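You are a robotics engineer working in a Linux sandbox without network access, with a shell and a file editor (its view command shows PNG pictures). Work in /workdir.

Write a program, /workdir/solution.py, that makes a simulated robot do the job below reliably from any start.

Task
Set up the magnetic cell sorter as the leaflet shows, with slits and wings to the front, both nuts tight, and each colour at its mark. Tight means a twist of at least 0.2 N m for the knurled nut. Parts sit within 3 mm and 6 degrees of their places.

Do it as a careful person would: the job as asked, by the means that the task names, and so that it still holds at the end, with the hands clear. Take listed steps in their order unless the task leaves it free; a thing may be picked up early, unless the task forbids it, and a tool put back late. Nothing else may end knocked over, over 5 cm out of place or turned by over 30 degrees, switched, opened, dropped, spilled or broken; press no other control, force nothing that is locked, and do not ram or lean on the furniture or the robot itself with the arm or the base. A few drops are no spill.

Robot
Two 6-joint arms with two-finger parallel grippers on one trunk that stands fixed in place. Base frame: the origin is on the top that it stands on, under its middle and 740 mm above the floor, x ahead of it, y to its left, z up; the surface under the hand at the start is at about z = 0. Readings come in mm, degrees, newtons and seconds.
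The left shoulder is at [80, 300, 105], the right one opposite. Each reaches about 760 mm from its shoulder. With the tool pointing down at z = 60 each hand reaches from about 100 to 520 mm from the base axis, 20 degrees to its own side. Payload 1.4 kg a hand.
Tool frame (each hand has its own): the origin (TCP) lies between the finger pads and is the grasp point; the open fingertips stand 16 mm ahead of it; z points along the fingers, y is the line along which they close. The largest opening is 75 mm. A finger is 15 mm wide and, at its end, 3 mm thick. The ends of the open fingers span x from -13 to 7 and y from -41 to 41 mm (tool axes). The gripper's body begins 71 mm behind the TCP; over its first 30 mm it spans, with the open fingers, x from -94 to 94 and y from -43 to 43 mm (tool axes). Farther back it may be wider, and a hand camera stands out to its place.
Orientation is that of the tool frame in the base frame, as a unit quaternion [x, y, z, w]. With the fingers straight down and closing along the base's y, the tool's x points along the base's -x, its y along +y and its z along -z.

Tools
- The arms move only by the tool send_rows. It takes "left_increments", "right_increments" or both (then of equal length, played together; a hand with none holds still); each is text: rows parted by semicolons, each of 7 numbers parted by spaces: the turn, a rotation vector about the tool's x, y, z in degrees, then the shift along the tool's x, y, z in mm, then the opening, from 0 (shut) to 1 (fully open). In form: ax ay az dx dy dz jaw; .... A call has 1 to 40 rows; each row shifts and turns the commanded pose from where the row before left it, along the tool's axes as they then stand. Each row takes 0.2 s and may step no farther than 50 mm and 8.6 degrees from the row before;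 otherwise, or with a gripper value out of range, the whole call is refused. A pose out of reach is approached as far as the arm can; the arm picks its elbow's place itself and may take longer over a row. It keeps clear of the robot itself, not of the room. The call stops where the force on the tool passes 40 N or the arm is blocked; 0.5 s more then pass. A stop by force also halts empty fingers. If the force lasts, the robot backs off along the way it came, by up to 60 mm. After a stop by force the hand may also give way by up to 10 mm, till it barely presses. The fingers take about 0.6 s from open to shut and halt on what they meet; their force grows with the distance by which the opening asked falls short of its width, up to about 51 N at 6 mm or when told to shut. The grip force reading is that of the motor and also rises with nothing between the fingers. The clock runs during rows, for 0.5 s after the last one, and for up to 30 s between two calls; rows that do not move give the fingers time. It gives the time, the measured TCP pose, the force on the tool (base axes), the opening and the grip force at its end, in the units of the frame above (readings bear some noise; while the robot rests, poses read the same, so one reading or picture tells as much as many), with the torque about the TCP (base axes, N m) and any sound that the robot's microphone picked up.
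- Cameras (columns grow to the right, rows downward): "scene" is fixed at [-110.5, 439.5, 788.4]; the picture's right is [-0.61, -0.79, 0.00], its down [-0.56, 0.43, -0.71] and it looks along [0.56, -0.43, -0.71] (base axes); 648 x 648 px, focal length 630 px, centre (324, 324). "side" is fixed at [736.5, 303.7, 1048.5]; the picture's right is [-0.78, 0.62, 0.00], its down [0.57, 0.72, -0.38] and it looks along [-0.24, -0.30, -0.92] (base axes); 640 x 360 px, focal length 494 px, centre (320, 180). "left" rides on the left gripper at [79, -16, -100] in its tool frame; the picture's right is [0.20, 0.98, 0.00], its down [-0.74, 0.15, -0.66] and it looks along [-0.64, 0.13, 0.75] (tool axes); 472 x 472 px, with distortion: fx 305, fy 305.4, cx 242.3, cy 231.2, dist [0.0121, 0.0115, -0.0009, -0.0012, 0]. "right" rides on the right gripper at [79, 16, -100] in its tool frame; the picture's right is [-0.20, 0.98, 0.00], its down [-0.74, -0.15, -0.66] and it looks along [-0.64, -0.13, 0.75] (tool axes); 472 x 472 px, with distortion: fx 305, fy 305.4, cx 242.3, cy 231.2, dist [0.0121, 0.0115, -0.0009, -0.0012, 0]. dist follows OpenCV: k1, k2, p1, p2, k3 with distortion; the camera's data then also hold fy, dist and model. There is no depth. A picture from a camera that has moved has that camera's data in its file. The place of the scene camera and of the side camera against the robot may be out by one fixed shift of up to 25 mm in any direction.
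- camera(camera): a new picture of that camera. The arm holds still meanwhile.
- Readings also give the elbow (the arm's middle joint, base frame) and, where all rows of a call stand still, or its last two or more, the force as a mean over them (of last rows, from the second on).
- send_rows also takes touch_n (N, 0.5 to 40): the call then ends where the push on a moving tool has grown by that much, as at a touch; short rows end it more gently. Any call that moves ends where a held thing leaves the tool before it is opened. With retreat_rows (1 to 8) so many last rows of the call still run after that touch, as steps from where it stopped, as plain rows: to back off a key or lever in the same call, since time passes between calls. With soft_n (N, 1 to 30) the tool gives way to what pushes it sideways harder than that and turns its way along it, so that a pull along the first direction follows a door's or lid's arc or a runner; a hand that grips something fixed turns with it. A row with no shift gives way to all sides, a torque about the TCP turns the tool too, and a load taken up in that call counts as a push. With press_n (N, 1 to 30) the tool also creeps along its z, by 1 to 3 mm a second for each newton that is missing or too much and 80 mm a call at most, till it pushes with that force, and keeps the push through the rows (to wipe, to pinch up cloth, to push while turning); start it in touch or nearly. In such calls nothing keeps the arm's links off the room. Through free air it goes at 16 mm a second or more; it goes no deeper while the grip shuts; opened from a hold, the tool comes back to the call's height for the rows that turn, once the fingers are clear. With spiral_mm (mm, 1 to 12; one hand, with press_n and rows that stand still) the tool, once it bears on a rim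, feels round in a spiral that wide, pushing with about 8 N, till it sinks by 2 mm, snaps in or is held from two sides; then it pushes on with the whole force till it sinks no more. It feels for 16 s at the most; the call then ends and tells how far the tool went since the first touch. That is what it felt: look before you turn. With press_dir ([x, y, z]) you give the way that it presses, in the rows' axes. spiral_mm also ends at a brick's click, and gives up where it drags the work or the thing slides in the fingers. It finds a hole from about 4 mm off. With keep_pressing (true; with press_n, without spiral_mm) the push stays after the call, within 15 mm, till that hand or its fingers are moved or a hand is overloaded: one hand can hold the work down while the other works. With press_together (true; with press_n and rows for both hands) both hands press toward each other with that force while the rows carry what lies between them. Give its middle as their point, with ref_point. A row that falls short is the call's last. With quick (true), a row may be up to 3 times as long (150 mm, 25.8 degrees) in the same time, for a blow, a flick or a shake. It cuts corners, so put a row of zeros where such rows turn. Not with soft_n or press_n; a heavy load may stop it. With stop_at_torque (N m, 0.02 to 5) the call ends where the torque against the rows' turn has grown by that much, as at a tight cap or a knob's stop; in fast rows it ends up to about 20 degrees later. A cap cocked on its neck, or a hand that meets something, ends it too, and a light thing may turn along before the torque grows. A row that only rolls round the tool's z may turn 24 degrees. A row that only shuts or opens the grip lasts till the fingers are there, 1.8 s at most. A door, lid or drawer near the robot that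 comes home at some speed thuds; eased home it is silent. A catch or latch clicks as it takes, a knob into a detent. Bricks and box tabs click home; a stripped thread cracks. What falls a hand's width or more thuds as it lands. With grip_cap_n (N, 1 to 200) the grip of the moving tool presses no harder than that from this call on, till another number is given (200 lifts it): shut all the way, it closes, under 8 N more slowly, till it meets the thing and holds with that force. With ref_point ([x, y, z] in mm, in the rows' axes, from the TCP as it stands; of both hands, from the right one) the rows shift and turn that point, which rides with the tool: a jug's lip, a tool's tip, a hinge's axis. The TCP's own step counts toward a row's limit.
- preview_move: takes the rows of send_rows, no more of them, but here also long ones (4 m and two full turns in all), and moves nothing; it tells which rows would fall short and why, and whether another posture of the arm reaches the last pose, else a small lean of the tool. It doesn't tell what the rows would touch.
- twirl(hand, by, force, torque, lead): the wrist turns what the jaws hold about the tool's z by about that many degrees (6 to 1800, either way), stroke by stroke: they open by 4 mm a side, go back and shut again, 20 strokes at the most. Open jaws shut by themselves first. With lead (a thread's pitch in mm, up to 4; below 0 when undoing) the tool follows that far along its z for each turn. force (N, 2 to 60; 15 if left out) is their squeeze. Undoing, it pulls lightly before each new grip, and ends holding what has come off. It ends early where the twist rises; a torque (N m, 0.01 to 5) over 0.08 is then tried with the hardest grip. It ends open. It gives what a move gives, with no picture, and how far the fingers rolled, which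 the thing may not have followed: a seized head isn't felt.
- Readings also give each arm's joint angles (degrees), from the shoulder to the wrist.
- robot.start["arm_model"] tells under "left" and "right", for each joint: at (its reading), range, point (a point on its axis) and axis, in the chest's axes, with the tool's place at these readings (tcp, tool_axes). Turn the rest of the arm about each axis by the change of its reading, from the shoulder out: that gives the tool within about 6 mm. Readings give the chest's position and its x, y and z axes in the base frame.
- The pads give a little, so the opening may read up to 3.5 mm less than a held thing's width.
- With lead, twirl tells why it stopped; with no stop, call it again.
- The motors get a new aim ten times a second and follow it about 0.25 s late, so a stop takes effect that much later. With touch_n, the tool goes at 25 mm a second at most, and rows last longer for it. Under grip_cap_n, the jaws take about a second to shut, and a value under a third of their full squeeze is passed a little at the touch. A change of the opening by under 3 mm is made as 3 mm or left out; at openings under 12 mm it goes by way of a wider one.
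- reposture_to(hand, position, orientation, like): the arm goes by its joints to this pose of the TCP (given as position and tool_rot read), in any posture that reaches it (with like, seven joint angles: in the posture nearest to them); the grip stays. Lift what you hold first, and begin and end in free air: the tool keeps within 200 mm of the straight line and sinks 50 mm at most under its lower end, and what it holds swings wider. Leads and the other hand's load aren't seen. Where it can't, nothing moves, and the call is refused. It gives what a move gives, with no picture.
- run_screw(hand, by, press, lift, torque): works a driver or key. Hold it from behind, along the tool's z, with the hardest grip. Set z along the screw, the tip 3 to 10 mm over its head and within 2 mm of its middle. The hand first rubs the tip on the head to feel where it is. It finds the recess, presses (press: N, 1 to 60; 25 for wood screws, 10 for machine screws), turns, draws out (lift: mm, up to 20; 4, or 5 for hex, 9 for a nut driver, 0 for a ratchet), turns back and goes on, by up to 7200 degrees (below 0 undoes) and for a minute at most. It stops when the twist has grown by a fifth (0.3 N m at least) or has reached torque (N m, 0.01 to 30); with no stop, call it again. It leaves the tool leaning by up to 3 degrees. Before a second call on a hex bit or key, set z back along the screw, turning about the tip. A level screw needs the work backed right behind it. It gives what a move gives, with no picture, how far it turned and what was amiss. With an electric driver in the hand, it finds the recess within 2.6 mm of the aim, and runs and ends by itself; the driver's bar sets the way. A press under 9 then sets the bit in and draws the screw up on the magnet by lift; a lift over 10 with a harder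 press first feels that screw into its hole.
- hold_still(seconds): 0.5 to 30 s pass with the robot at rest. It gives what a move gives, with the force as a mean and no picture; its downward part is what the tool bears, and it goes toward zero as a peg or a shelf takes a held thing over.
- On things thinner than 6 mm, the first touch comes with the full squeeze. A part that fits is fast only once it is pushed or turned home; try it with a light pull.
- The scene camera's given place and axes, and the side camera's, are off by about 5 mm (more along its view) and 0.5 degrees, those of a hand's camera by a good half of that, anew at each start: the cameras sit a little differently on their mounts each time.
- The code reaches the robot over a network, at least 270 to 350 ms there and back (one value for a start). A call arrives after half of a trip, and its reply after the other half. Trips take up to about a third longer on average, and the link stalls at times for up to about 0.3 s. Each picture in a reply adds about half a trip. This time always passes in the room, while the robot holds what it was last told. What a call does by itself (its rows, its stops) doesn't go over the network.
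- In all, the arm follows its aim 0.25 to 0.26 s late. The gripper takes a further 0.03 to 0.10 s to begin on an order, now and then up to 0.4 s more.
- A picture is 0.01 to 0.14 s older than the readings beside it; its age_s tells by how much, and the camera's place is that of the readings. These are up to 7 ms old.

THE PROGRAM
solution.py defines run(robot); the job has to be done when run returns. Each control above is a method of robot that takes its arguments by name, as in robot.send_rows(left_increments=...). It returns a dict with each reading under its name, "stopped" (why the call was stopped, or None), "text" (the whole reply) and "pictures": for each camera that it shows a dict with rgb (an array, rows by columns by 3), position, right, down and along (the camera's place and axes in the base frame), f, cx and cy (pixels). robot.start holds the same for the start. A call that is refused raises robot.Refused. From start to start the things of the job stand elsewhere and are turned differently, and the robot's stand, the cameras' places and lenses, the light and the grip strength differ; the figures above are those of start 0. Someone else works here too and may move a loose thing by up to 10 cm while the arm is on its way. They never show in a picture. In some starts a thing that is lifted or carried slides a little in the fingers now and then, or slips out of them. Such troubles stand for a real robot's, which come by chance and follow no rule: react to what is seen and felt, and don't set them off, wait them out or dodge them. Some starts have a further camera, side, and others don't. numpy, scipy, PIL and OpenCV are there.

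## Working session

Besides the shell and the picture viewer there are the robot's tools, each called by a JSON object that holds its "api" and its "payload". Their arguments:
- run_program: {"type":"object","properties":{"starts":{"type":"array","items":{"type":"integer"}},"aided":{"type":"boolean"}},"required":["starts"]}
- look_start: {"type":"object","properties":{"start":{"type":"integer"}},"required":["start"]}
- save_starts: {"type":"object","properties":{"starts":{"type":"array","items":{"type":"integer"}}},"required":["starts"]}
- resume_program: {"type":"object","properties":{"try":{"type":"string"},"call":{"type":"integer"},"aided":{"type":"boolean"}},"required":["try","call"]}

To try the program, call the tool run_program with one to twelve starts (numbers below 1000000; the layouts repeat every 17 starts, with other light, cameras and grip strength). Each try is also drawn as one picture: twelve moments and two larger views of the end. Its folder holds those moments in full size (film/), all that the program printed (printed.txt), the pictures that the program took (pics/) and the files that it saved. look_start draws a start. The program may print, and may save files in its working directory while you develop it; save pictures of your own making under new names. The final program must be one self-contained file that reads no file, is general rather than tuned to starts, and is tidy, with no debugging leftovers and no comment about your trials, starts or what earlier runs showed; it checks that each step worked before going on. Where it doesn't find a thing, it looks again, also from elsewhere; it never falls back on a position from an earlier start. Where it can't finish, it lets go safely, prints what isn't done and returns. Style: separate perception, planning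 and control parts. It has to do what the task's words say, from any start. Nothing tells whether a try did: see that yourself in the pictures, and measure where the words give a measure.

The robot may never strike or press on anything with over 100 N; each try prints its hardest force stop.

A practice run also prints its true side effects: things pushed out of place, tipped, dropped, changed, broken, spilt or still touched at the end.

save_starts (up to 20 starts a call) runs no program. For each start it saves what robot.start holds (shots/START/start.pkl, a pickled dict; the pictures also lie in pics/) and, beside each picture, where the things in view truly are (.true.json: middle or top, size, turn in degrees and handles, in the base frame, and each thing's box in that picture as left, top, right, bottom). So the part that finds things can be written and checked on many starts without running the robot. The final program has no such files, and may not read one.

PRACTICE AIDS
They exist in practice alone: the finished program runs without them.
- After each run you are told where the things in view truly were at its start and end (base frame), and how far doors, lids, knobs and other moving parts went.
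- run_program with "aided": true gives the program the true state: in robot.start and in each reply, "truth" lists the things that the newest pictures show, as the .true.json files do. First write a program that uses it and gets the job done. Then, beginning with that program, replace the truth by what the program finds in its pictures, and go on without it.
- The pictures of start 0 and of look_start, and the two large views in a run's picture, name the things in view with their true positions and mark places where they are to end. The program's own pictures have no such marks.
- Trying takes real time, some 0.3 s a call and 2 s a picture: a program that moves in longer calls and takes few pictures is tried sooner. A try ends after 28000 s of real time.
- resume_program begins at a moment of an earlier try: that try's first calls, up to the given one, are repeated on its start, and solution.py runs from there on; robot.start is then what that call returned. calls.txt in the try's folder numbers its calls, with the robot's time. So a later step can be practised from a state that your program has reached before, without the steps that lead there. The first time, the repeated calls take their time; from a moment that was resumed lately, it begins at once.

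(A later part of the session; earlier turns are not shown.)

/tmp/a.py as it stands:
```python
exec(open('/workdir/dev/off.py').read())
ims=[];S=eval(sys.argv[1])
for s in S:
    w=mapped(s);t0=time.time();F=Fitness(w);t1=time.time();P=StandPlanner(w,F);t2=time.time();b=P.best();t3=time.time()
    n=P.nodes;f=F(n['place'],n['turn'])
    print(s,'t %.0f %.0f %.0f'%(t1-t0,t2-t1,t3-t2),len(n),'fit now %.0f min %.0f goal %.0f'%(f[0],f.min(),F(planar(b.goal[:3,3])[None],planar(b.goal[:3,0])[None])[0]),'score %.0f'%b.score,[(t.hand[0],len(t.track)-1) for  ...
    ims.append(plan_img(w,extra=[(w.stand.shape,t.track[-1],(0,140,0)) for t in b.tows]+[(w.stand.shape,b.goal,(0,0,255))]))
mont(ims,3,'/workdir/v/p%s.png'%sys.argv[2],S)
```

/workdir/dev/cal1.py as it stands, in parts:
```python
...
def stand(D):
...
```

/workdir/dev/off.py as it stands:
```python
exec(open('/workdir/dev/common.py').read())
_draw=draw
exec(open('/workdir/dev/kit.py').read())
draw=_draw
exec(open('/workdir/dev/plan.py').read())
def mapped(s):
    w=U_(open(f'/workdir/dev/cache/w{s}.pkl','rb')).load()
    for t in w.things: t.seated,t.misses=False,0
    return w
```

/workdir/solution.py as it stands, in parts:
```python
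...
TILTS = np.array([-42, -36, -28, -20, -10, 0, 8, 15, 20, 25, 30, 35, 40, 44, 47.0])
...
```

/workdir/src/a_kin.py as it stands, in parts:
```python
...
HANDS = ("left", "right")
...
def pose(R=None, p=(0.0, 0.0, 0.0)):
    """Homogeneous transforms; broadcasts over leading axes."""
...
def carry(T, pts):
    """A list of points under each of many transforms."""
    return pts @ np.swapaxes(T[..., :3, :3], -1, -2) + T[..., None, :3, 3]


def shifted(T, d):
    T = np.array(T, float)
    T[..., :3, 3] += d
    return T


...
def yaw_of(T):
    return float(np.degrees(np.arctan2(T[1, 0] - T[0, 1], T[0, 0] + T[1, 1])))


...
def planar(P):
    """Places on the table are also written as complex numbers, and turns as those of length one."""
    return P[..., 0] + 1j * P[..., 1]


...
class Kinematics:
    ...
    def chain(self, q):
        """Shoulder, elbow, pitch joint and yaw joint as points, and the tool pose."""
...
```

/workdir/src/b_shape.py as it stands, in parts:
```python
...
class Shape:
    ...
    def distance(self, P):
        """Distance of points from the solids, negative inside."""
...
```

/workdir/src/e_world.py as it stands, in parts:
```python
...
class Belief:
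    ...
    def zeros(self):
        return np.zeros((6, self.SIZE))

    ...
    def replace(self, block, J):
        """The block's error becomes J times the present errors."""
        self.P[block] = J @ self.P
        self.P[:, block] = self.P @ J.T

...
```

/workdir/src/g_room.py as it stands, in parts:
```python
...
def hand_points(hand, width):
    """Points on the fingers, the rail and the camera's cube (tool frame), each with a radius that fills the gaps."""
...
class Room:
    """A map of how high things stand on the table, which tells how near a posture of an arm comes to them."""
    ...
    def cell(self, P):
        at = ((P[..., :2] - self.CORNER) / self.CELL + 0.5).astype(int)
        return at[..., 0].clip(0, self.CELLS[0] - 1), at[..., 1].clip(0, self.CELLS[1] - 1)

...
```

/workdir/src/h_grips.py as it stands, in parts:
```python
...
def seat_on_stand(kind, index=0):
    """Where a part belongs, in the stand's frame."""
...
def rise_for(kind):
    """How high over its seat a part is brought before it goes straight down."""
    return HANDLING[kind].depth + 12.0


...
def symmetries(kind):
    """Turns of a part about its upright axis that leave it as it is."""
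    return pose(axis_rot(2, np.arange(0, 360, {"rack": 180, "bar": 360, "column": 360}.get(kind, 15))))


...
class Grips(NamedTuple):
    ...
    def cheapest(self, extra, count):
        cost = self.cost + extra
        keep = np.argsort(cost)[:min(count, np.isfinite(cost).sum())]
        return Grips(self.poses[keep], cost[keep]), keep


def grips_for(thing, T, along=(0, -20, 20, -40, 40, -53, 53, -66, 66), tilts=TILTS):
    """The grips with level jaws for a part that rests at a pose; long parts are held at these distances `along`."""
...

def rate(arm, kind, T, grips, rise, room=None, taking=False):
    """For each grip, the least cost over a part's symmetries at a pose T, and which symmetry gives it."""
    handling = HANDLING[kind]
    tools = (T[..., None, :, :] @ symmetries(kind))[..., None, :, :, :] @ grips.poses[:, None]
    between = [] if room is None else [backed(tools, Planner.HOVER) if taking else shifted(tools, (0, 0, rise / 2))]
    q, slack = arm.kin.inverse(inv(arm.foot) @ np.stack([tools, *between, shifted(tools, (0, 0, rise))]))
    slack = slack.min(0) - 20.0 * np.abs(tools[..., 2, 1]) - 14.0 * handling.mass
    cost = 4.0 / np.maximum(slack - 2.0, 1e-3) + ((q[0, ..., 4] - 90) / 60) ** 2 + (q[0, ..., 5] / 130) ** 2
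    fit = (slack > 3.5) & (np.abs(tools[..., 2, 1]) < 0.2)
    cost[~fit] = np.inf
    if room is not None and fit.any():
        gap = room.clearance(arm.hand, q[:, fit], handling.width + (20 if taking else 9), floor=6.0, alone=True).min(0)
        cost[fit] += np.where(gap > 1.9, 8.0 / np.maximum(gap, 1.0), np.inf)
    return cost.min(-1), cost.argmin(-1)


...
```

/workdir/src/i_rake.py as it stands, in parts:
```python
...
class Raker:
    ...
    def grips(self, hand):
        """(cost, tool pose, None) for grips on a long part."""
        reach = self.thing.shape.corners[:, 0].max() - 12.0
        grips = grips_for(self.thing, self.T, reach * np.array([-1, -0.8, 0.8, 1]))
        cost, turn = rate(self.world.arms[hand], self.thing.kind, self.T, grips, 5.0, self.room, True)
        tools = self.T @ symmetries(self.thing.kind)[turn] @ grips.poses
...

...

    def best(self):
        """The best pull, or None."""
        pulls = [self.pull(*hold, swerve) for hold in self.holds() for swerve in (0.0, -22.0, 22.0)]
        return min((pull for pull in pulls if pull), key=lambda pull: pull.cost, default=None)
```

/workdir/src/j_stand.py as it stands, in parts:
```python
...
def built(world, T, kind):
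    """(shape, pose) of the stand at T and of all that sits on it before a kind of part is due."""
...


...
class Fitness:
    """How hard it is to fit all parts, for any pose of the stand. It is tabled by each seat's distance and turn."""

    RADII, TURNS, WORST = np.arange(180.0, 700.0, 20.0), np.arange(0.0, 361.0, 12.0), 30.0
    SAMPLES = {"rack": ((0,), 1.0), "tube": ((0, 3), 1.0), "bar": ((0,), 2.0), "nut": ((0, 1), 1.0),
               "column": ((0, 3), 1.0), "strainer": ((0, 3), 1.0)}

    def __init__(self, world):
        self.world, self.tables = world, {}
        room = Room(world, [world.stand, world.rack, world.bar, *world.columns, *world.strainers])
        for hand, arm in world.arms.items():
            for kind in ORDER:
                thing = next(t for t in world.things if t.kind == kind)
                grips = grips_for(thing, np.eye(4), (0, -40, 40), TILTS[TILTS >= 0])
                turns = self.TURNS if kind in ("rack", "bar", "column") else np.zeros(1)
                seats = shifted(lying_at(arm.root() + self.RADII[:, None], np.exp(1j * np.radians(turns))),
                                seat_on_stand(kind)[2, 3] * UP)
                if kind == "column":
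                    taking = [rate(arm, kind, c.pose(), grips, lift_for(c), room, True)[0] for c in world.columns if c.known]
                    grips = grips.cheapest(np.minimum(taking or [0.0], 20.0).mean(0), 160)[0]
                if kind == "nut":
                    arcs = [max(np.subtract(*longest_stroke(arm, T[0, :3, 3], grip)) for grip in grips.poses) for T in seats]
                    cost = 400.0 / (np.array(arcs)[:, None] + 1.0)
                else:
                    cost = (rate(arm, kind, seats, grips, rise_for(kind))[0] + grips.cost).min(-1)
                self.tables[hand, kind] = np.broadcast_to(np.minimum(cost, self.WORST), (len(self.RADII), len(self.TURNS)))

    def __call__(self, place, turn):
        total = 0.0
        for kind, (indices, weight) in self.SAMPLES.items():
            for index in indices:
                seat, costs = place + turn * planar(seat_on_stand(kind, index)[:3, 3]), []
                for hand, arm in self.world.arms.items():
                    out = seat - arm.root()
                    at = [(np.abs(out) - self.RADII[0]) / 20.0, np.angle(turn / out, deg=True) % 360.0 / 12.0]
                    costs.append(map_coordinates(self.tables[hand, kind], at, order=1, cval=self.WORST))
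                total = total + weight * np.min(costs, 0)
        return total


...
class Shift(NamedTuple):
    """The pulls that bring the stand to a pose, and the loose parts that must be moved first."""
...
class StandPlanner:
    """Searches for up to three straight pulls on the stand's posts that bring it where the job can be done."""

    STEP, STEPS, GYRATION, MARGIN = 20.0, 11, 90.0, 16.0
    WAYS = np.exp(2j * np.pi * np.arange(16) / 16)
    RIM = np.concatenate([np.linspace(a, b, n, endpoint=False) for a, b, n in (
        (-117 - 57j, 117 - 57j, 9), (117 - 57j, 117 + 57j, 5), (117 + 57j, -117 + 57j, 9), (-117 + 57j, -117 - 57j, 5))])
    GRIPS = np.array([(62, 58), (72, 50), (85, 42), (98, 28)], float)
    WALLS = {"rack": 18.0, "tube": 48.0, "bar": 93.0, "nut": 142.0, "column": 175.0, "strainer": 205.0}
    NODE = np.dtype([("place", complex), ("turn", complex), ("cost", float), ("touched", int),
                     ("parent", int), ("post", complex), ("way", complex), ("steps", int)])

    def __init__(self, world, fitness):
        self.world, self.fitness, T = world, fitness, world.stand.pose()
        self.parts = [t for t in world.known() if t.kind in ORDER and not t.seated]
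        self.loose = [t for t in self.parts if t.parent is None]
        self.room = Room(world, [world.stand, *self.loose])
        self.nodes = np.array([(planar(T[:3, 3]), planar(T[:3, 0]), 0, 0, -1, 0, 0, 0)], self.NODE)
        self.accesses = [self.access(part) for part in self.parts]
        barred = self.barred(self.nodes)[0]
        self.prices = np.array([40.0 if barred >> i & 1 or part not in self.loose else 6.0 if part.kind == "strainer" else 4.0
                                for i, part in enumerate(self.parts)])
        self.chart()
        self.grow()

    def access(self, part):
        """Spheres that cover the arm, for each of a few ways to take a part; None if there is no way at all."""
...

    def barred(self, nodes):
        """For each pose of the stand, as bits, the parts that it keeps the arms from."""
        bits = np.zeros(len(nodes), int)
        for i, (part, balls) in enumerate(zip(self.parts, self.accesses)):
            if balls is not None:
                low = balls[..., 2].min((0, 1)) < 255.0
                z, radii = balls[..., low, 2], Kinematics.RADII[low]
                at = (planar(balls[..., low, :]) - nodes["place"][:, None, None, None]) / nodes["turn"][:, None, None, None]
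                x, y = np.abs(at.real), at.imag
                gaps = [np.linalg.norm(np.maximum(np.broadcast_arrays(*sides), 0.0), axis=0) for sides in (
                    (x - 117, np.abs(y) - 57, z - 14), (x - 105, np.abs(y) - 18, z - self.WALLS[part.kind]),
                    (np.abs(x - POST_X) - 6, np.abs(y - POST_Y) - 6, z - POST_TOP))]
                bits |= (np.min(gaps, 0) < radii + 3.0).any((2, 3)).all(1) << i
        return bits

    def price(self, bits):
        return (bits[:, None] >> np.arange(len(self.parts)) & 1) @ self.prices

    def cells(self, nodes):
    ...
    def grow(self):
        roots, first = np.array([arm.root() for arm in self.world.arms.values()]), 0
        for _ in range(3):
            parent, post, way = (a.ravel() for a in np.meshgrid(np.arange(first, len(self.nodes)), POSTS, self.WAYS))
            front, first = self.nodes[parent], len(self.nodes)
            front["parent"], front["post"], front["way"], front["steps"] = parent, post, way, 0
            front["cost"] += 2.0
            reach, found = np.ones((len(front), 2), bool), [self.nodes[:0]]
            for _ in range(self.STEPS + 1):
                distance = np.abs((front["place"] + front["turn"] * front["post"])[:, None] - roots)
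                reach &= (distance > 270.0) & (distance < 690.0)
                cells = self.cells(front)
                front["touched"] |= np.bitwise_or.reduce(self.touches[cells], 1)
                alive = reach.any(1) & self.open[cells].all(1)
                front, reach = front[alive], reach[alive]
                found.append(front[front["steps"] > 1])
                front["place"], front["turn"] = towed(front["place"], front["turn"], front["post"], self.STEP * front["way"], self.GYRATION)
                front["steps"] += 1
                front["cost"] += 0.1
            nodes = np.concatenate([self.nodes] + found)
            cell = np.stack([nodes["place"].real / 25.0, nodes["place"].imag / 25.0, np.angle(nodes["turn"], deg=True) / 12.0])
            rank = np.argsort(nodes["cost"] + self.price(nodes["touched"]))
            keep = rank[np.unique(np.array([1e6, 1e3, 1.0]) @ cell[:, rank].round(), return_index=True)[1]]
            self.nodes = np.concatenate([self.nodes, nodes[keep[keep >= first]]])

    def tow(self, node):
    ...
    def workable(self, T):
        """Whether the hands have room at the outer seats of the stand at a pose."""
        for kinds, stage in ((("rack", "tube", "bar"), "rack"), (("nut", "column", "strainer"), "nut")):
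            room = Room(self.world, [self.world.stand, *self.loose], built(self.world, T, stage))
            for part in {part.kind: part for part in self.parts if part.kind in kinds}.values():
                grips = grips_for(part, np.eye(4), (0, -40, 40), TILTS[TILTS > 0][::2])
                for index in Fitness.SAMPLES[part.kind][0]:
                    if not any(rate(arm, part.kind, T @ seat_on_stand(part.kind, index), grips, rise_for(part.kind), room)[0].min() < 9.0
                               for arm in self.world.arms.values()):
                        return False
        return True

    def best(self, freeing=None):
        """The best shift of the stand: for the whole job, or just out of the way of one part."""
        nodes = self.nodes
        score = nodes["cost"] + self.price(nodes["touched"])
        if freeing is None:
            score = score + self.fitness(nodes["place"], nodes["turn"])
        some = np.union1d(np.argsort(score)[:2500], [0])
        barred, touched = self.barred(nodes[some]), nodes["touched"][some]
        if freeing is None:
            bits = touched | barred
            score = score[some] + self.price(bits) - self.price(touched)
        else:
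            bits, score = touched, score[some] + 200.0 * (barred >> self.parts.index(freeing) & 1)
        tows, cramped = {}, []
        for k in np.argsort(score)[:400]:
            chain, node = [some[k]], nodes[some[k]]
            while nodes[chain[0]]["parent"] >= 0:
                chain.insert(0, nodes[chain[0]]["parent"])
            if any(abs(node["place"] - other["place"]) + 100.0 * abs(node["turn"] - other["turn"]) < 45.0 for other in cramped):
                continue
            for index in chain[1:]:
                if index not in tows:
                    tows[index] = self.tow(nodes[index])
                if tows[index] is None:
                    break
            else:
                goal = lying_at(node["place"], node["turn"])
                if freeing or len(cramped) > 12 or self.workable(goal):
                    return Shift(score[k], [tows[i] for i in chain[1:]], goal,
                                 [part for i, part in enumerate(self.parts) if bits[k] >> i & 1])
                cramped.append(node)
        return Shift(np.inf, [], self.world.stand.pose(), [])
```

View /workdir/v/p1.png

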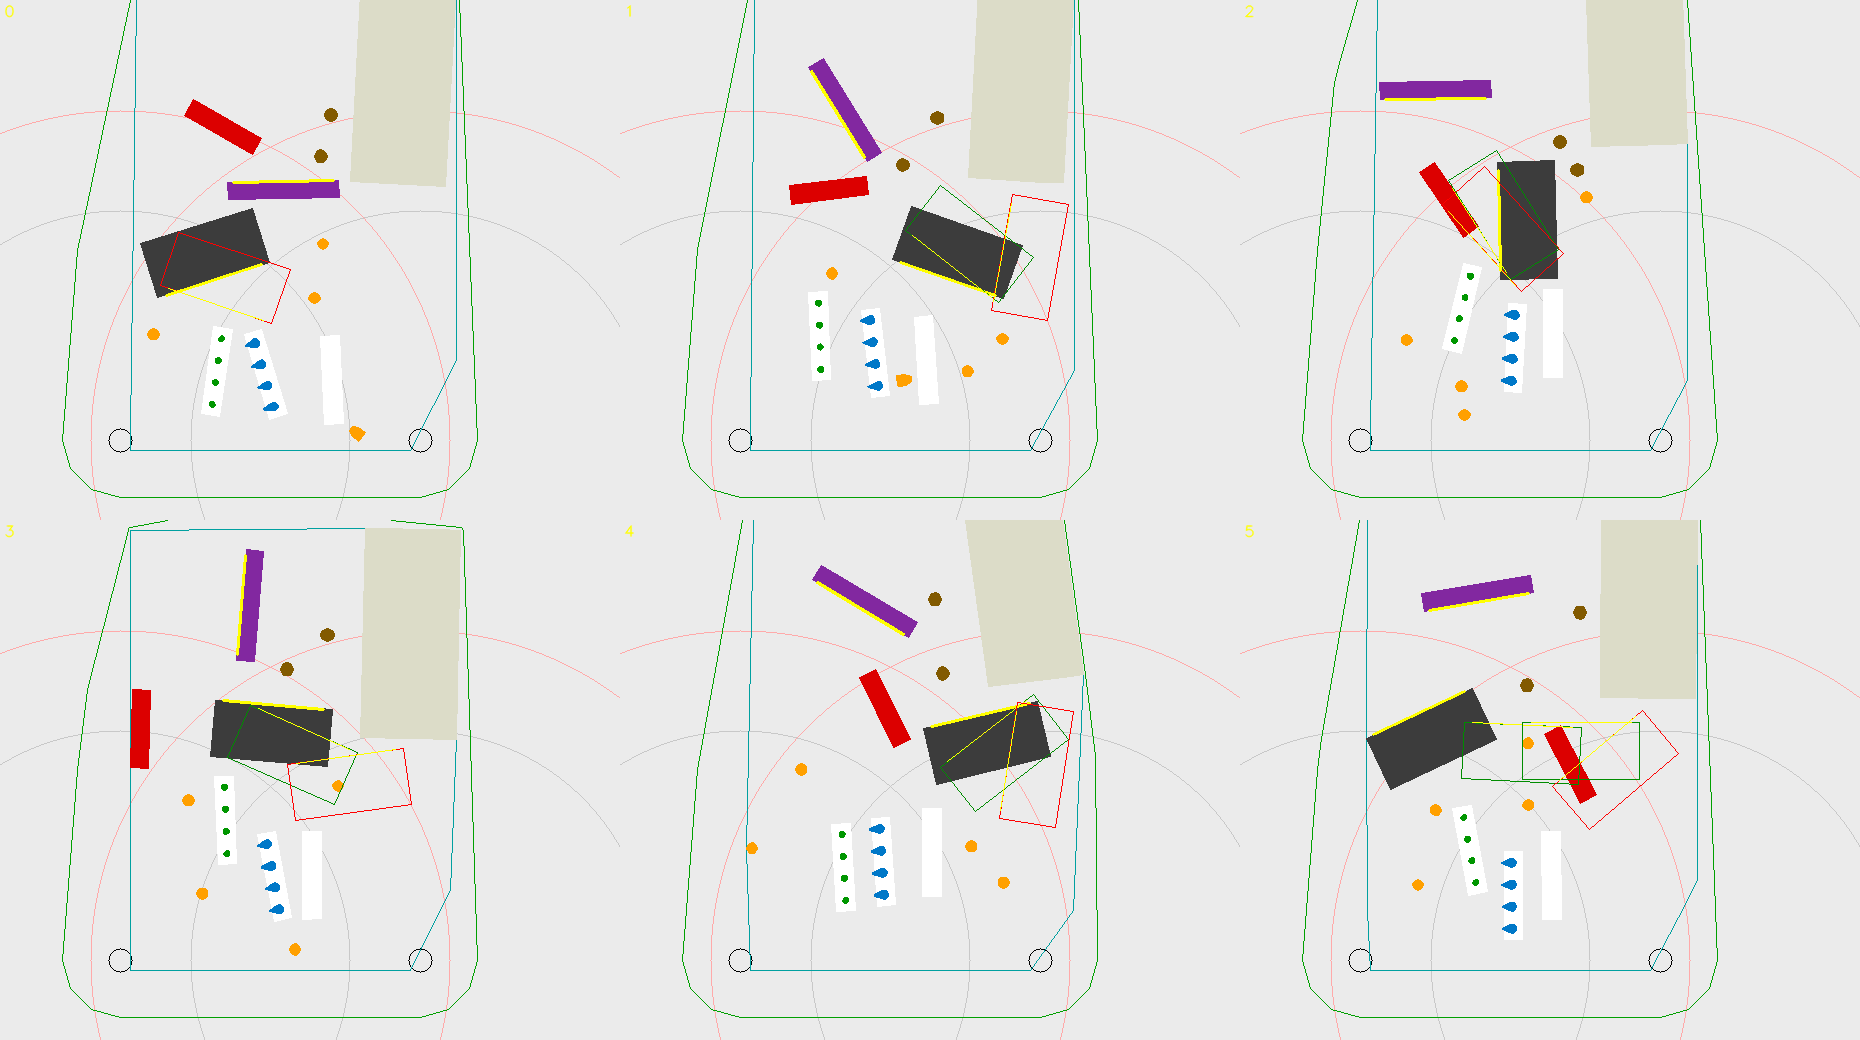

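View /workdir/v/p2.png

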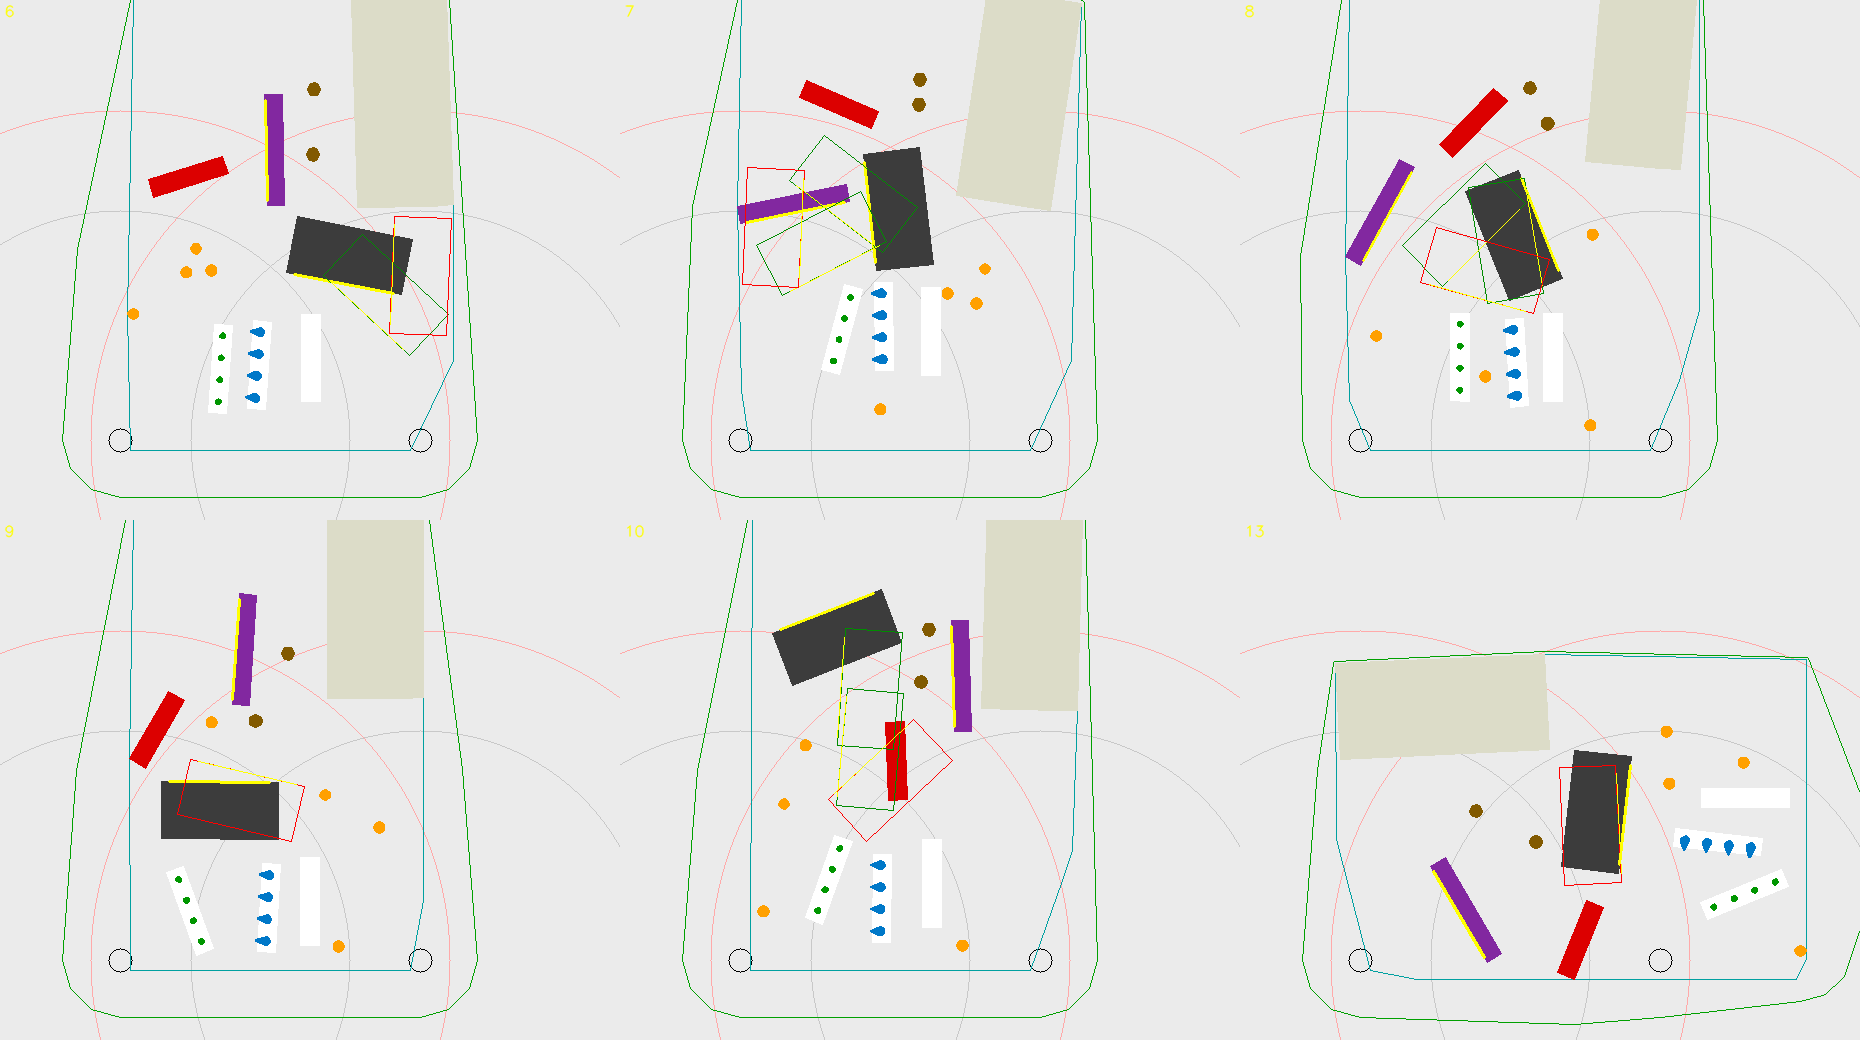

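```bash
cd /workdir; python - <<'EOF'
def sub(f,a,b):
    s=open(f).read();assert a in s,(f,a);open(f,'w').write(s.replace(a,b,1))
f='src/j_stand.py'
sub(f,'''("cost", float), ("touched", int),
                     ("parent", int),''','''("cost", float), ("touched", int), ("barred", int),
                     ("free", int), ("parent", int),''')
sub(f,'''    def __init__(self, world, fitness):
        self.world, self.fitness, T = world, fitness, world.stand.pose()''','''    def __init__(self, world, fitness, berths):
        """`berths` tells for a part how much more room than usual its way needs."""
        self.world, self.fitness, self.berths, T = world, fitness, berths, world.stand.pose()''')
sub(f,'''0, 0, -1, 0, 0, 0)], self.NODE)
        self.accesses = [self.access(part) for part in self.parts]
        barred = self.barred(self.nodes)[0]
        self.prices = np.array([40.0 if barred >> i & 1 or part not in self.loose else 6.0 if part.kind == "strainer" else 4.0
                                for i, part in enumerate(self.parts)])
''','''0, 0, 0, 0, -1, 0, 0, 0)], self.NODE)
        self.accesses = [self.access(part) for part in self.parts]
        self.prices = np.array([self.RUIN if part not in self.loose else 6.0 if part.kind == "strainer" else 4.0 for part in self.parts])
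        self.note_barred(self.nodes)
''')
sub(f,"STEP, STEPS, GYRATION, MARGIN = 20.0, 11, 90.0, 16.0","STEP, STEPS, GYRATION, MARGIN, RUIN = 20.0, 11, 90.0, 16.0, 120.0")
sub(f,'''    def barred(self, nodes):
        """For each pose of the stand, as bits, the parts that it keeps the arms from."""
        bits = np.zeros(len(nodes), int)
''','''    def note_barred(self, nodes):
        """Note for each pose of the stand, as bits, the parts that it keeps the arms from and those free so far."""
        nodes["barred"] = 0
''')
sub(f,'''                at = (planar(balls[..., low, :]) - nodes["place"][:, None, None, None]) / nodes["turn"][:, None, None, None]
''','''                flat = planar(balls[..., low, :])
                near = np.flatnonzero(np.abs(nodes["place"][:, None] - flat.ravel()).min(1) < 200.0)
                at = (flat - nodes["place"][near, None, None, None]) / nodes["turn"][near, None, None, None]
''')
sub(f,'''                bits |= (np.min(gaps, 0) < radii + 3.0).any((2, 3)).all(1) << i
        return bits

    def price(self, bits):
        return (bits[:, None] >> np.arange(len(self.parts)) & 1) @ self.prices
''','''                nodes["barred"][near] |= (np.min(gaps, 0) < radii + self.berths.get(part, 0.0)).any((2, 3)).all(1) << i
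        nodes["free"] |= ~nodes["barred"]

    def price(self, bits, free):
        """What it costs to get these parts out of the way."""
        bits, free = (a[:, None] >> np.arange(len(self.parts)) & 1 for a in (bits, free))
        return (bits * np.where(free, self.prices, self.RUIN)).sum(1)
''')
sub(f,'''            nodes = np.concatenate([self.nodes] + found)
''','''            found = np.concatenate(found)
            found["cost"] += self.price(found["touched"] & ~self.nodes["touched"][found["parent"]], found["free"])
            nodes = np.concatenate([self.nodes, found])
''')
sub(f,'''            rank = np.argsort(nodes["cost"] + self.price(nodes["touched"]))
            keep = rank[np.unique(np.array([1e6, 1e3, 1.0]) @ cell[:, rank].round(), return_index=True)[1]]
            self.nodes = np.concatenate([self.nodes, nodes[keep[keep >= first]]])
''','''            stuck = self.price(np.full(len(nodes), -1), self.nodes["free"][nodes["parent"].clip(0)]) // self.RUIN
            rank = np.argsort(nodes["cost"])
            keep = rank[np.unique((np.array([1e6, 1e3, 1.0]) @ cell.round() + 1e9 * stuck)[rank], return_index=True)[1]]
            found = nodes[keep[keep >= first]]
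            self.note_barred(found)
            self.nodes = np.concatenate([self.nodes, found])
''')
s=open(f).read();a=s.index('    def best(self, freeing');b=s.index('        tows, cramped = {}, []')
s=s[:a]+'''    def best(self):
        """The best shift of the stand; it may be none."""
        nodes = self.nodes
        score = (nodes["cost"] + self.fitness(nodes["place"], nodes["turn"])
                 + self.price(nodes["barred"] & ~nodes["touched"], nodes["free"]))
'''+s[b:]
s=s.replace("chain, node = [some[k]], nodes[some[k]]","chain, node = [k], nodes[k]").replace("if freeing or len(cramped)","if len(cramped)")
s=s.replace('''                    return Shift(score[k], [tows[i] for i in chain[1:]], goal,
                                 [part for i, part in enumerate(self.parts) if bits[k] >> i & 1])''','''                    bits = (node["touched"] | node["barred"]) & nodes[0]["free"]
                    return Shift(score[k], [tows[i] for i in chain[1:]], goal,
                                 [part for i, part in enumerate(self.parts) if bits >> i & 1 and part in self.loose])''')
open(f,'w').write(s)
EOF
sed -i 's/StandPlanner(w,F)/StandPlanner(w,F,{})/; s/\[p.name for p,x in zip(P.parts,P.prices) if x>39 and p.parent is None\]/[p.name for i,p in enumerate(P.parts) if n[0]["barred"]>>i\&1],P.workable(w.stand.pose())/' /tmp/a.py
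export OMP_NUM_THREADS=1; python /tmp/a.py [0,1,2,3,4,5] 1 > /tmp/o1 2>&1 & python /tmp/a.py [6,7,8,9,10,13] 2 > /tmp/o2 2>&1; wait; cat /tmp/o1 /tmp/o2
```

```text
0 t 1 3 0 11435 fit now 12 min 10 goal 11 score 13 [('l', 6)] [] barred ['rack'] True none []
1 t 1 3 0 10590 fit now 23 min 11 goal 11 score 16 [('r', 3), ('r', 11)] [] barred ['bar', 'nut'] True none []
2 t 1 2 0 8239 fit now 48 min 11 goal 13 score 22 [('r', 2), ('l', 5)] ['rack'] barred ['nut'] True none []
3 t 1 2 1 11297 fit now 65 min 11 goal 12 score 25 [('r', 4), ('r', 3), ('r', 5)] ['orange strainer'] barred ['bar', 'nut', 'nut'] False none []
4 t 1 2 0 10363 fit now 71 min 11 goal 11 score 16 [('r', 4), ('r', 7)] [] barred ['nut', 'nut'] False none []
5 t 1 2 0 9834 fit now 34 min 11 goal 14 score 33 [('r', 10), ('r', 6), ('r', 7)] ['rack', 'blue strainer'] barred ['bar'] False none []
6 t 1 1 0 6832 fit now 23 min 11 goal 13 score 19 [('l', 7), ('r', 8)] [] barred ['nut'] True none []
7 t 1 2 1 12299 fit now 98 min 11 goal 14 score 30 [('l', 6), ('l', 11), ('l', 3)] ['bar'] barred ['rack', 'nut', 'nut'] False none []
8 t 1 2 0 11818 fit now 54 min 11 goal 14 score 19 [('r', 4), ('l', 9)] [] barred ['nut'] True none []
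9 t 1 1 0 6160 fit now 15 min 14 goal 14 score 17 [('r', 3)] [] barred [] False none []
10 t 1 1 0 4256 fit now 323 min 11 goal 11 score 27 [('l', 11), ('r', 6), ('l', 7)] ['rack', 'nut'] barred [] False none []
13 t 1 1 0 6403 fit now 11 min 10 goal 11 score 13 [('l', 2)] [] barred [] False none []
```

```bash
cd /workdir; cat > /tmp/b.py <<'EOF'
exec(open('/workdir/dev/off.py').read())
for s in (13,9,0):
    w=mapped(s);T=w.stand.pose();loose=[w.stand,w.bar,w.rack]+w.nuts+w.strainers
    for kind in ORDER:
        room=Room(w,loose,built(w,T,kind));part=next(t for t in w.things if t.kind==kind);grips=grips_for(part,np.eye(4),(0,-40,40),TILTS[TILTS>0])
        out=[]
        for i in Fitness.SAMPLES[kind][0]:
            for a in w.arms.values():
                c=rate(a,kind,T@seat_on_stand(kind,i),grips,rise_for(kind),room)[0];k=c.argmin();out.append('%s%d %.1f t%.0f x%.0f (kin %.1f)'%(a.hand[0],i,c[k],np.degrees(np.arccos(-grips.poses[k,2,2])),grips.poses[k,0,3],rate(a,kind,T@seat_on_stand(kind,i),grips,rise_for(kind))[0].min()))
        print(s,kind,out)
EOF
OMP_NUM_THREADS=1 python /tmp/b.py
```

```text
13 rack ['l0 3.5 t44 x-37 (kin 0.6)', 'r0 inf t8 x-1 (kin 0.2)']
13 tube ['l0 3.8 t47 x-4 (kin 0.1)', 'r0 1.2 t8 x-1 (kin 0.1)', 'l3 0.8 t47 x-4 (kin 0.1)', 'r3 0.7 t40 x-3 (kin 0.1)']
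13 bar ['l0 inf t8 x-1 (kin inf)', 'r0 0.8 t25 x38 (kin 0.3)']
13 nut ['l0 1.1 t47 x-8 (kin 0.1)', 'r0 1.2 t25 x-4 (kin 0.1)', 'l1 inf t8 x-1 (kin inf)', 'r1 1.1 t47 x-8 (kin 0.1)']
13 column ['l0 2.4 t40 x-2 (kin 0.1)', 'r0 1.4 t30 x-1 (kin 0.1)', 'l3 inf t8 x-1 (kin inf)', 'r3 0.8 t47 x-3 (kin 0.1)']
13 strainer ['l0 2.1 t47 x-4 (kin 0.1)', 'r0 2.2 t35 x-3 (kin 0.1)', 'l3 inf t8 x-1 (kin inf)', 'r3 2.1 t47 x-4 (kin 0.1)']
9 rack ['l0 inf t8 x-1 (kin 0.3)', 'r0 inf t8 x-1 (kin 0.3)']
9 tube ['l0 0.9 t47 x-4 (kin 0.1)', 'r0 3.0 t15 x-1 (kin 0.1)', 'l3 1.2 t8 x-1 (kin 0.1)', 'r3 0.7 t47 x-4 (kin 0.1)']
9 bar ['l0 1.4 t40 x3 (kin 0.8)', 'r0 0.9 t40 x-3 (kin 0.4)']
9 nut ['l0 1.1 t47 x-8 (kin 0.1)', 'r0 1.1 t47 x-8 (kin 0.1)', 'l1 1.1 t40 x-7 (kin 0.1)', 'r1 1.1 t47 x-8 (kin 0.1)']
9 column ['l0 1.1 t47 x3 (kin 0.1)', 'r0 1.2 t35 x-3 (kin 0.1)', 'l3 1.4 t25 x1 (kin 0.1)', 'r3 1.2 t47 x-3 (kin 0.2)']
9 strainer ['l0 2.1 t47 x-4 (kin 0.1)', 'r0 2.1 t47 x-4 (kin 0.1)', 'l3 2.1 t47 x-4 (kin 0.1)', 'r3 2.2 t47 x-4 (kin 0.2)']
0 rack ['l0 1.2 t8 x-41 (kin 0.3)', 'r0 inf t8 x-1 (kin 1.0)']
0 tube ['l0 1.4 t47 x-4 (kin 0.1)', 'r0 0.7 t47 x-4 (kin 0.1)', 'l3 0.6 t44 x-3 (kin 0.1)', 'r3 1.1 t47 x-4 (kin 0.1)']
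0 bar ['l0 1.1 t35 x-3 (kin 0.6)', 'r0 inf t8 x-1 (kin inf)']
0 nut ['l0 1.1 t47 x-8 (kin 0.1)', 'r0 inf t8 x-1 (kin inf)', 'l1 1.1 t47 x-8 (kin 0.1)', 'r1 1.1 t47 x-8 (kin 0.1)']
0 column ['l0 1.2 t44 x-1 (kin 0.1)', 'r0 inf t8 x-1 (kin inf)', 'l3 0.9 t47 x-3 (kin 0.1)', 'r3 1.2 t47 x1 (kin 0.1)']
0 strainer ['l0 2.1 t47 x-4 (kin 0.1)', 'r0 inf t8 x-1 (kin inf)', 'l3 2.1 t47 x-4 (kin 0.1)', 'r3 2.1 t47 x-4 (kin 0.1)']
```

```bash
cd /workdir; python - <<'EOF'
def sub(f,a,b):
    s=open(f).read();assert a in s,(f,a);open(f,'w').write(s.replace(a,b,1))
f='src/j_stand.py'
sub(f,'''                grips = grips_for(thing, np.eye(4), (0, -40, 40), TILTS[TILTS >= 0])
                turns =''','''                grips = self.between_posts(hand) if kind == "rack" else grips_for(thing, np.eye(4), (0, -40, 40), TILTS[TILTS >= 0])
                turns =''')
sub(f,'''cost = (rate(arm, kind, seats, grips, rise_for(kind))[0] + grips.cost).min(-1)''',
'''cost = (rate(arm, kind, seats, grips, rise_for(kind), turning=thing.small)[0] + grips.cost).min(-1)''')
sub(f,'''    def __call__(self, place, turn):''','''    def between_posts(self, hand):
        """The grips on the rack with which the hand fits between the stand's posts."""
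        grips, (points, girth) = grips_for(self.world.rack, np.eye(4)), hand_points(hand, 47)
        tools = np.stack([shifted(seat_on_stand("rack") @ grips.poses, (0, 0, z)) for z in (0, rise_for("rack"))])
        gap = (self.world.stand.shape.distance(carry(tools, points)) - girth).min((0, 2))
        return grips.cheapest(np.where(gap > 4.0, 8.0 / np.maximum(gap, 4.0), np.inf), 90)[0]

    def __call__(self, place, turn):''')
sub(f,"grips = grips_for(part, np.eye(4), (0, -40, 40), TILTS[TILTS > 0][::2])","grips = grips_for(part, np.eye(4), tilts=TILTS[5::2] if part.small else TILTS)")
f='src/h_grips.py'
sub(f,"room=None, taking=False):","room=None, taking=False, turning=True):")
sub(f,"(T[..., None, :, :] @ symmetries(kind))[","(T[..., None, :, :] @ symmetries(kind)[:None if turning else 1])[")
EOF
cat >> /tmp/b.py <<'EOF'
F=Fitness(w)
for h in HANDS:
    g=F.between_posts(h);print(h,[(round(c,1),int(np.round(yaw_of(T)/90)*90),round(np.degrees(np.arctan2(T[0,2],-T[2,2]))),round(T[0,3])) for c,T in zip(g.cost,g.poses)][:40])
    print(F.tables[h,'rack'][::2,::2].round().astype(int))
EOF
OMP_NUM_THREADS=1 python /tmp/b.py | tail -28 | sed 's/np.float64//g'
export OMP_NUM_THREADS=1; python /tmp/a.py [0,1,2,3,4,5] 1 > /tmp/o1 2>&1 & python /tmp/a.py [6,7,8,9,10,13] 2 > /tmp/o2 2>&1; wait; cat /tmp/o1 /tmp/o2
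```

```text
left [((0.9), 0, 25, -2), ((0.9), 0, 15, -21), ((1.0), 0, 8, -1), ((1.0), 0, 8, -21), ((1.1), 0, 20, -22), ((1.1), 0, 15, -1), ((1.2), 0, 20, -2), ((1.2), 0, 0, -40), ((1.2), 0, 25, -2), ((1.2), 0, 0, -20), ((1.2), 0, 20, -2), ((1.3), 0, 20, 18), ((1.3), 0, 15, -21), ((1.3), 0, 8, -41), ((1.3), 0, 8, -1), ((1.3), 0, 25, -22), ((1.3), 0, 8, -21), ((1.3), 0, 30, -2), ((1.4), 0, 30, -2), ((1.5), 0, 20, -22), ((1.5), 0, 15, -1), ((1.5), 0, 0, -40), ((1.6), 0, -10, -19), ((1.6), 0, 8, -41), ((1.6), 0, 0, -20), ((1.6), 0, 15, -41), ((1.6), 0, 20, 18), ((1.6), 0, 30, 38), ((1.7), 0, 0, -53), ((1.7), 0, -10, -39), ((1.7), 0, 25, -22), ((1.7), 0, 40, 17), ((1.7), 0, 35, -3), ((1.8), 0, 8, -54), ((1.8), 0, 15, -41), ((1.8), 0, 35, -3), ((1.8), 0, 25, 18), ((1.8), 0, -20, -38), ((1.9), 0, 44, 17), ((1.9), 0, 0, -53)]
[[ 1  1  1  1  2  3  3  3  3  3  3  2  1  1  1  1]
 [ 1  1  1  1  2  3  3  3  3  3  3  2  1  1  1  1]
 [ 1  1  1  1  2  3  3  4  4  3  3  2  1  1  1  1]
 [ 1  1  1  1  2  3  4 30 30  4  3  2  1  1  1  1]
 [ 1  1  1  1  2  3 30 30 30 30  3  2  1  1  1  1]
 [ 1  1  1  1  2  4 30 30 30 30  4  2  1  1  1  1]
 [ 1  1  1  2  2  4 30 30 30 30  4  2  2  1  1  1]
 [ 1  1  1  2  2  5 30 30 30 30  5  2  2  1  1  1]
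 [ 1  1  1  2  4 30 30 30 30 30 30  4  2  1  1  1]
 [ 1  1  2 30 30 30 30 30 30 30 30 30 30  2  1  1]
 [ 2  2  3 30 30 30 30 30 30 30 30 30 30  3  2  2]
 [ 2  3 30 30 30 30 30 30 30 30 30 30 30 30  3  2]
 [30 30 30 30 30 30 30 30 30 30 30 30 30 30 30 30]]
right [((0.9), 180, -25, 2), ((0.9), 180, -15, 21), ((1.0), 180, -8, 1), ((1.0), 180, -8, 21), ((1.1), 180, -20, 22), ((1.1), 180, -15, 1), ((1.2), 180, -20, 2), ((1.2), 0, 0, 40), ((1.2), 180, -25, 2), ((1.2), 0, 0, 20), ((1.2), 180, -20, 2), ((1.3), 180, -20, -18), ((1.3), 180, -15, 21), ((1.3), 180, -8, 41), ((1.3), 180, -8, 1), ((1.3), 180, -25, 22), ((1.3), 180, -8, 21), ((1.3), 180, -30, 2), ((1.4), 180, -30, 2), ((1.5), 180, -20, 22), ((1.5), 180, -15, 1), ((1.5), 0, 0, 40), ((1.6), 180, -8, 41), ((1.6), 0, 0, 20), ((1.6), 180, -15, 41), ((1.6), 180, -20, -18), ((1.6), 180, -30, -38), ((1.7), 0, 0, 53), ((1.7), 180, 10, 39), ((1.7), 180, -25, 22), ((1.7), 180, -40, -17), ((1.7), 180, 10, 19), ((1.7), 180, -35, 3), ((1.8), 180, -8, 54), ((1.8), 180, -15, 41), ((1.8), 180, -35, 3), ((1.8), 180, -25, -18), ((1.8), 180, 20, 38), ((1.9), 180, -44, -17), ((1.9), 0, 0, 53)]
[[ 3  3  3  2  2  1  1  1  1  1  1  2  2  3  3  3]
 [ 3  3  3  2  2  1  1  1  1  1  1  2  2  3  3  3]
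 [ 4  3  3  2  2  1  1  1  1  1  1  2  2  3  3  4]
 [30 30  3  2  2  1  1  1  1  1  1  2  2  3 30 30]
 [30 30 30  2  2  1  1  1  1  1  1  2  2 30 30 30]
 [30 30 30  2  2  1  1  1  1  1  1  2  2 30 30 30]
 [30 30 30  2  2  1  1  1  1  1  1  2  2 30 30 30]
 [30 30 30  2  2  1  1  1  1  1  1  2  2 30 30 30]
 [30 30 30  3  4  2  1  1  1  1  2  4  3 30 30 30]
 [30 30 30 30 30  3  1  1  1  1  3 30 30 30 30 30]
 [30 30 30 30 30 30  2  2  2  2 30 30 30 30 30 30]
 [30 30 30 30 30 30 30  2  2 30 30 30 30 30 30 30]
 [30 30 30 30 30 30 30 30 30 30 30 30 30 30 30 30]]
0 t 1 3 0 11435 fit now 13 min 11 goal 12 score 14 [('l', 6)] [] barred ['rack'] True none []
1 t 1 2 0 10590 fit now 24 min 12 goal 12 score 17 [('r', 3), ('r', 11)] [] barred ['bar', 'nut'] True none []
2 t 1 2 0 8239 fit now 48 min 12 goal 14 score 23 [('r', 2), ('l', 5)] ['rack'] barred ['nut'] False none []
3 t 1 2 0 11297 fit now 94 min 13 goal 16 score 27 [('r', 4), ('r', 8)] ['orange strainer'] barred ['bar', 'nut', 'nut'] True none []
4 t 1 2 0 10363 fit now 72 min 12 goal 12 score 17 [('r', 4), ('r', 7)] [] barred ['nut', 'nut'] False none []
5 t 1 2 0 9834 fit now 64 min 12 goal 15 score 34 [('r', 10), ('r', 6), ('r', 7)] ['rack', 'blue strainer'] barred ['bar'] True none []
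6 t 1 1 0 6832 fit now 24 min 12 goal 14 score 20 [('l', 7), ('r', 8)] [] barred ['nut'] True none []
7 t 1 2 0 12299 fit now 99 min 12 goal 20 score 37 [('l', 10), ('l', 10), ('l', 5)] ['bar'] barred ['rack', 'nut', 'nut'] False none []
8 t 1 2 0 11818 fit now 55 min 12 goal 15 score 20 [('r', 4), ('l', 9)] [] barred ['nut'] True none []
9 t 1 2 0 6160 fit now 25 min 15 goal 17 score 19 [('r', 3)] [] barred [] True none []
10 t 1 1 0 4256 fit now 323 min 12 goal 15 score 27 [('l', 11), ('l', 6), ('r', 7)] ['rack'] barred [] False none []
13 t 1 2 0 6403 fit now 15 min 11 goal 15 score 15 [] [] barred [] True none []
```

```bash
cd /workdir; sed -i 's/np.arange(0.0, 361.0, 12.0), 30.0/np.arange(0.0, 361.0, 12.0), 80.0/' src/j_stand.py; cat dev/x2.py; for r in 009 010 011; do echo == $r; cut -c1-220 runs/${r}_start13/printed.txt | tail -22; done
```

```text
def run(robot):
    w,d=survey(robot);save(d,'s');print([t.name for t in w.things if not t.known])
    t=w.rack;goal=w.stand.pose()@pose(p=(0,SEAT_Y,BASE_TOP))
    m=pick(d,t,goal,40,35);h=m.hand;tool,v=hover(d,t,m,goal,25);show(w,v,'rack')
    d.line(h,[tool(9)]);print(d.settle(h,tool(9),t.local[:3,3],.8,1.5,.6),d.miss(h,tool(9)));d.line(h,[tool(-1.5)],d.CREEP);st(d,h,' down');print(d.miss(h,tool(0)))
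    show(w,release(d,t,h,w.stand),'rack2');save(d,'rack')
    for i,t in enumerate(w.tubes):
        goal=w.stand.pose()@pose(p=(slot_x(i),SEAT_Y,BASE_TOP+4))
        m=pick(d,t,goal,45,50);h=m.hand;tool,v=hover(d,t,m,goal,42);show(w,v,'tube%d'%i)
        d.line(h,[tool(34)]);print(d.settle(h,tool(34),t.local[:3,3],.8),d.miss(h,tool(34),t.local[:3,3]));d.line(h,[tool(4)],d.CREEP);st(d,h,' down');print(d.miss(h,tool(4)))
        v=release(d,t,h,w.stand)
    show(w,v,'tubes');save(d,'tubes')
== 009
 up t203 [ 215.21 -530.27  108.59] F [-0.6, -1.1, -1.9] M [-0.02, -0.04, 0.02] w 10.8 21.2
 short [-0.12 -0.3   0.11 -0.1  -0.07 -0.11]
 seen True [-0.47 -0.22 -0.14 -0.24  0.85 -0.  ]
 hover {'stand': True, 'orange tube': True, 'blue tube': True, 'blue strainer': True, 'leaflet': True} [0.05 0.04 0.14 0.07 0.15 0.  ]
True [-0.18  0.76  0.77  0.    0.08  0.12]
 down t216 [ 376.03 -177.99   79.74] F [-0.7, -1.0, 2.5] M [0.0, 0.02, 0.02] w 10.8 20.6
[ 0.8   0.89  1.17  0.16 -0.42  0.05]
 after True [  17.56   -4.15   16.23    1.49   -0.05 -164.99]
yellow tube right cost 4.0 q [-62. -31. 141.  52.  67. -51.] [ 20.   6. 112.  34.  95.  10.]
 seen True
 miss [-0.16 -0.98  0.81 -0.21  0.03 -0.38]
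 shut t232 [ 179.87 -447.63   66.24] F [-1.1, -1.3, 0.7] M [0.06, 0.03, 0.01] w 10.8 22.7
 grip shift [0.   0.49 0.  ] [ 0.05  0.   -0.03]
 up t235 [ 179.65 -447.51  112.01] F [-0.5, 3.0, -3.5] M [-0.07, -0.02, 0.03] w 10.8 22.4
 short [ 0.03 -0.02  0.17 -0.2  -0.02 -0.08]
 seen True [-0.09 -0.44 -0.37 -0.8   0.49 -0.  ]
 hover {'stand': True, 'blue tube': True, 'yellow tube': True, 'blue strainer': True, 'leaflet': True} [-0.03 -0.07 -0.02 -0.03  0.05  0.  ]
True [ 0.12 -0.2   1.22 -0.08  0.05  0.03]
 down t246 [ 413.78 -183.08   81.61] F [-0.1, -0.7, 0.1] M [-0.02, 0.06, 0.02] w 10.8 23.0
[ 0.71  1.16  0.91  0.22 -0.09  0.16]
 after True [ 58.92  -3.71  14.61  -1.24  -0.36 134.87]
saved tubes t 250.6
== 010
Traceback (most recent call last):
  File "solution.py", line 1902, in run
    m=pick(d,t,goal,40,35);h=m.hand;tool,v=hover(d,t,m,goal,25);show(w,v,'rack')
  File "solution.py", line 1858, in pick
    w=d.world;m=m or Planner(w,thing).best(thing.pose(),lift,goal,rise);h=m.hand;H=HANDLING[thing.kind];a=w.arms[h]
                                                                          ^^^^^^
AttributeError: 'NoneType' object has no attribute 'hand'
== 011
rack right cost 9.6 q [ 69. -22. 142.  60.  89. -89.] [ 25.  10. 113.  59.  89.  31.]
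Traceback (most recent call last):
  File "solution.py", line 1904, in run
    m=pick(d,t,goal,40,35);h=m.hand;tool,v=hover(d,t,m,goal,25);show(w,v,'rack')
  File "solution.py", line 1861, in pick
    d.opening[h]=H.width+20;go(d,h,backed(T,55));r=look(d,h)[1];print(' seen',r.get(thing.name))
                            ~~^^^^^^^^^^^^^^^^^^
  File "solution.py", line 1840, in go
    if way is None or a.kin.room(q)<0: raise Trouble('no way %s %s'%(q,Room(w).clearance(h,q,a.width,cargo)))
                                       ^^^^^^^^^^^^^^^^^^^^^^^^^^^^^^^^^^^^^^^^^^^^^^^^^^^^^^^^^^^^^^^^^^^^^^
<run_path>.Trouble: no way [ 68.47 -24.15 130.95  73.68  88.52 -89.48] 17.0
```

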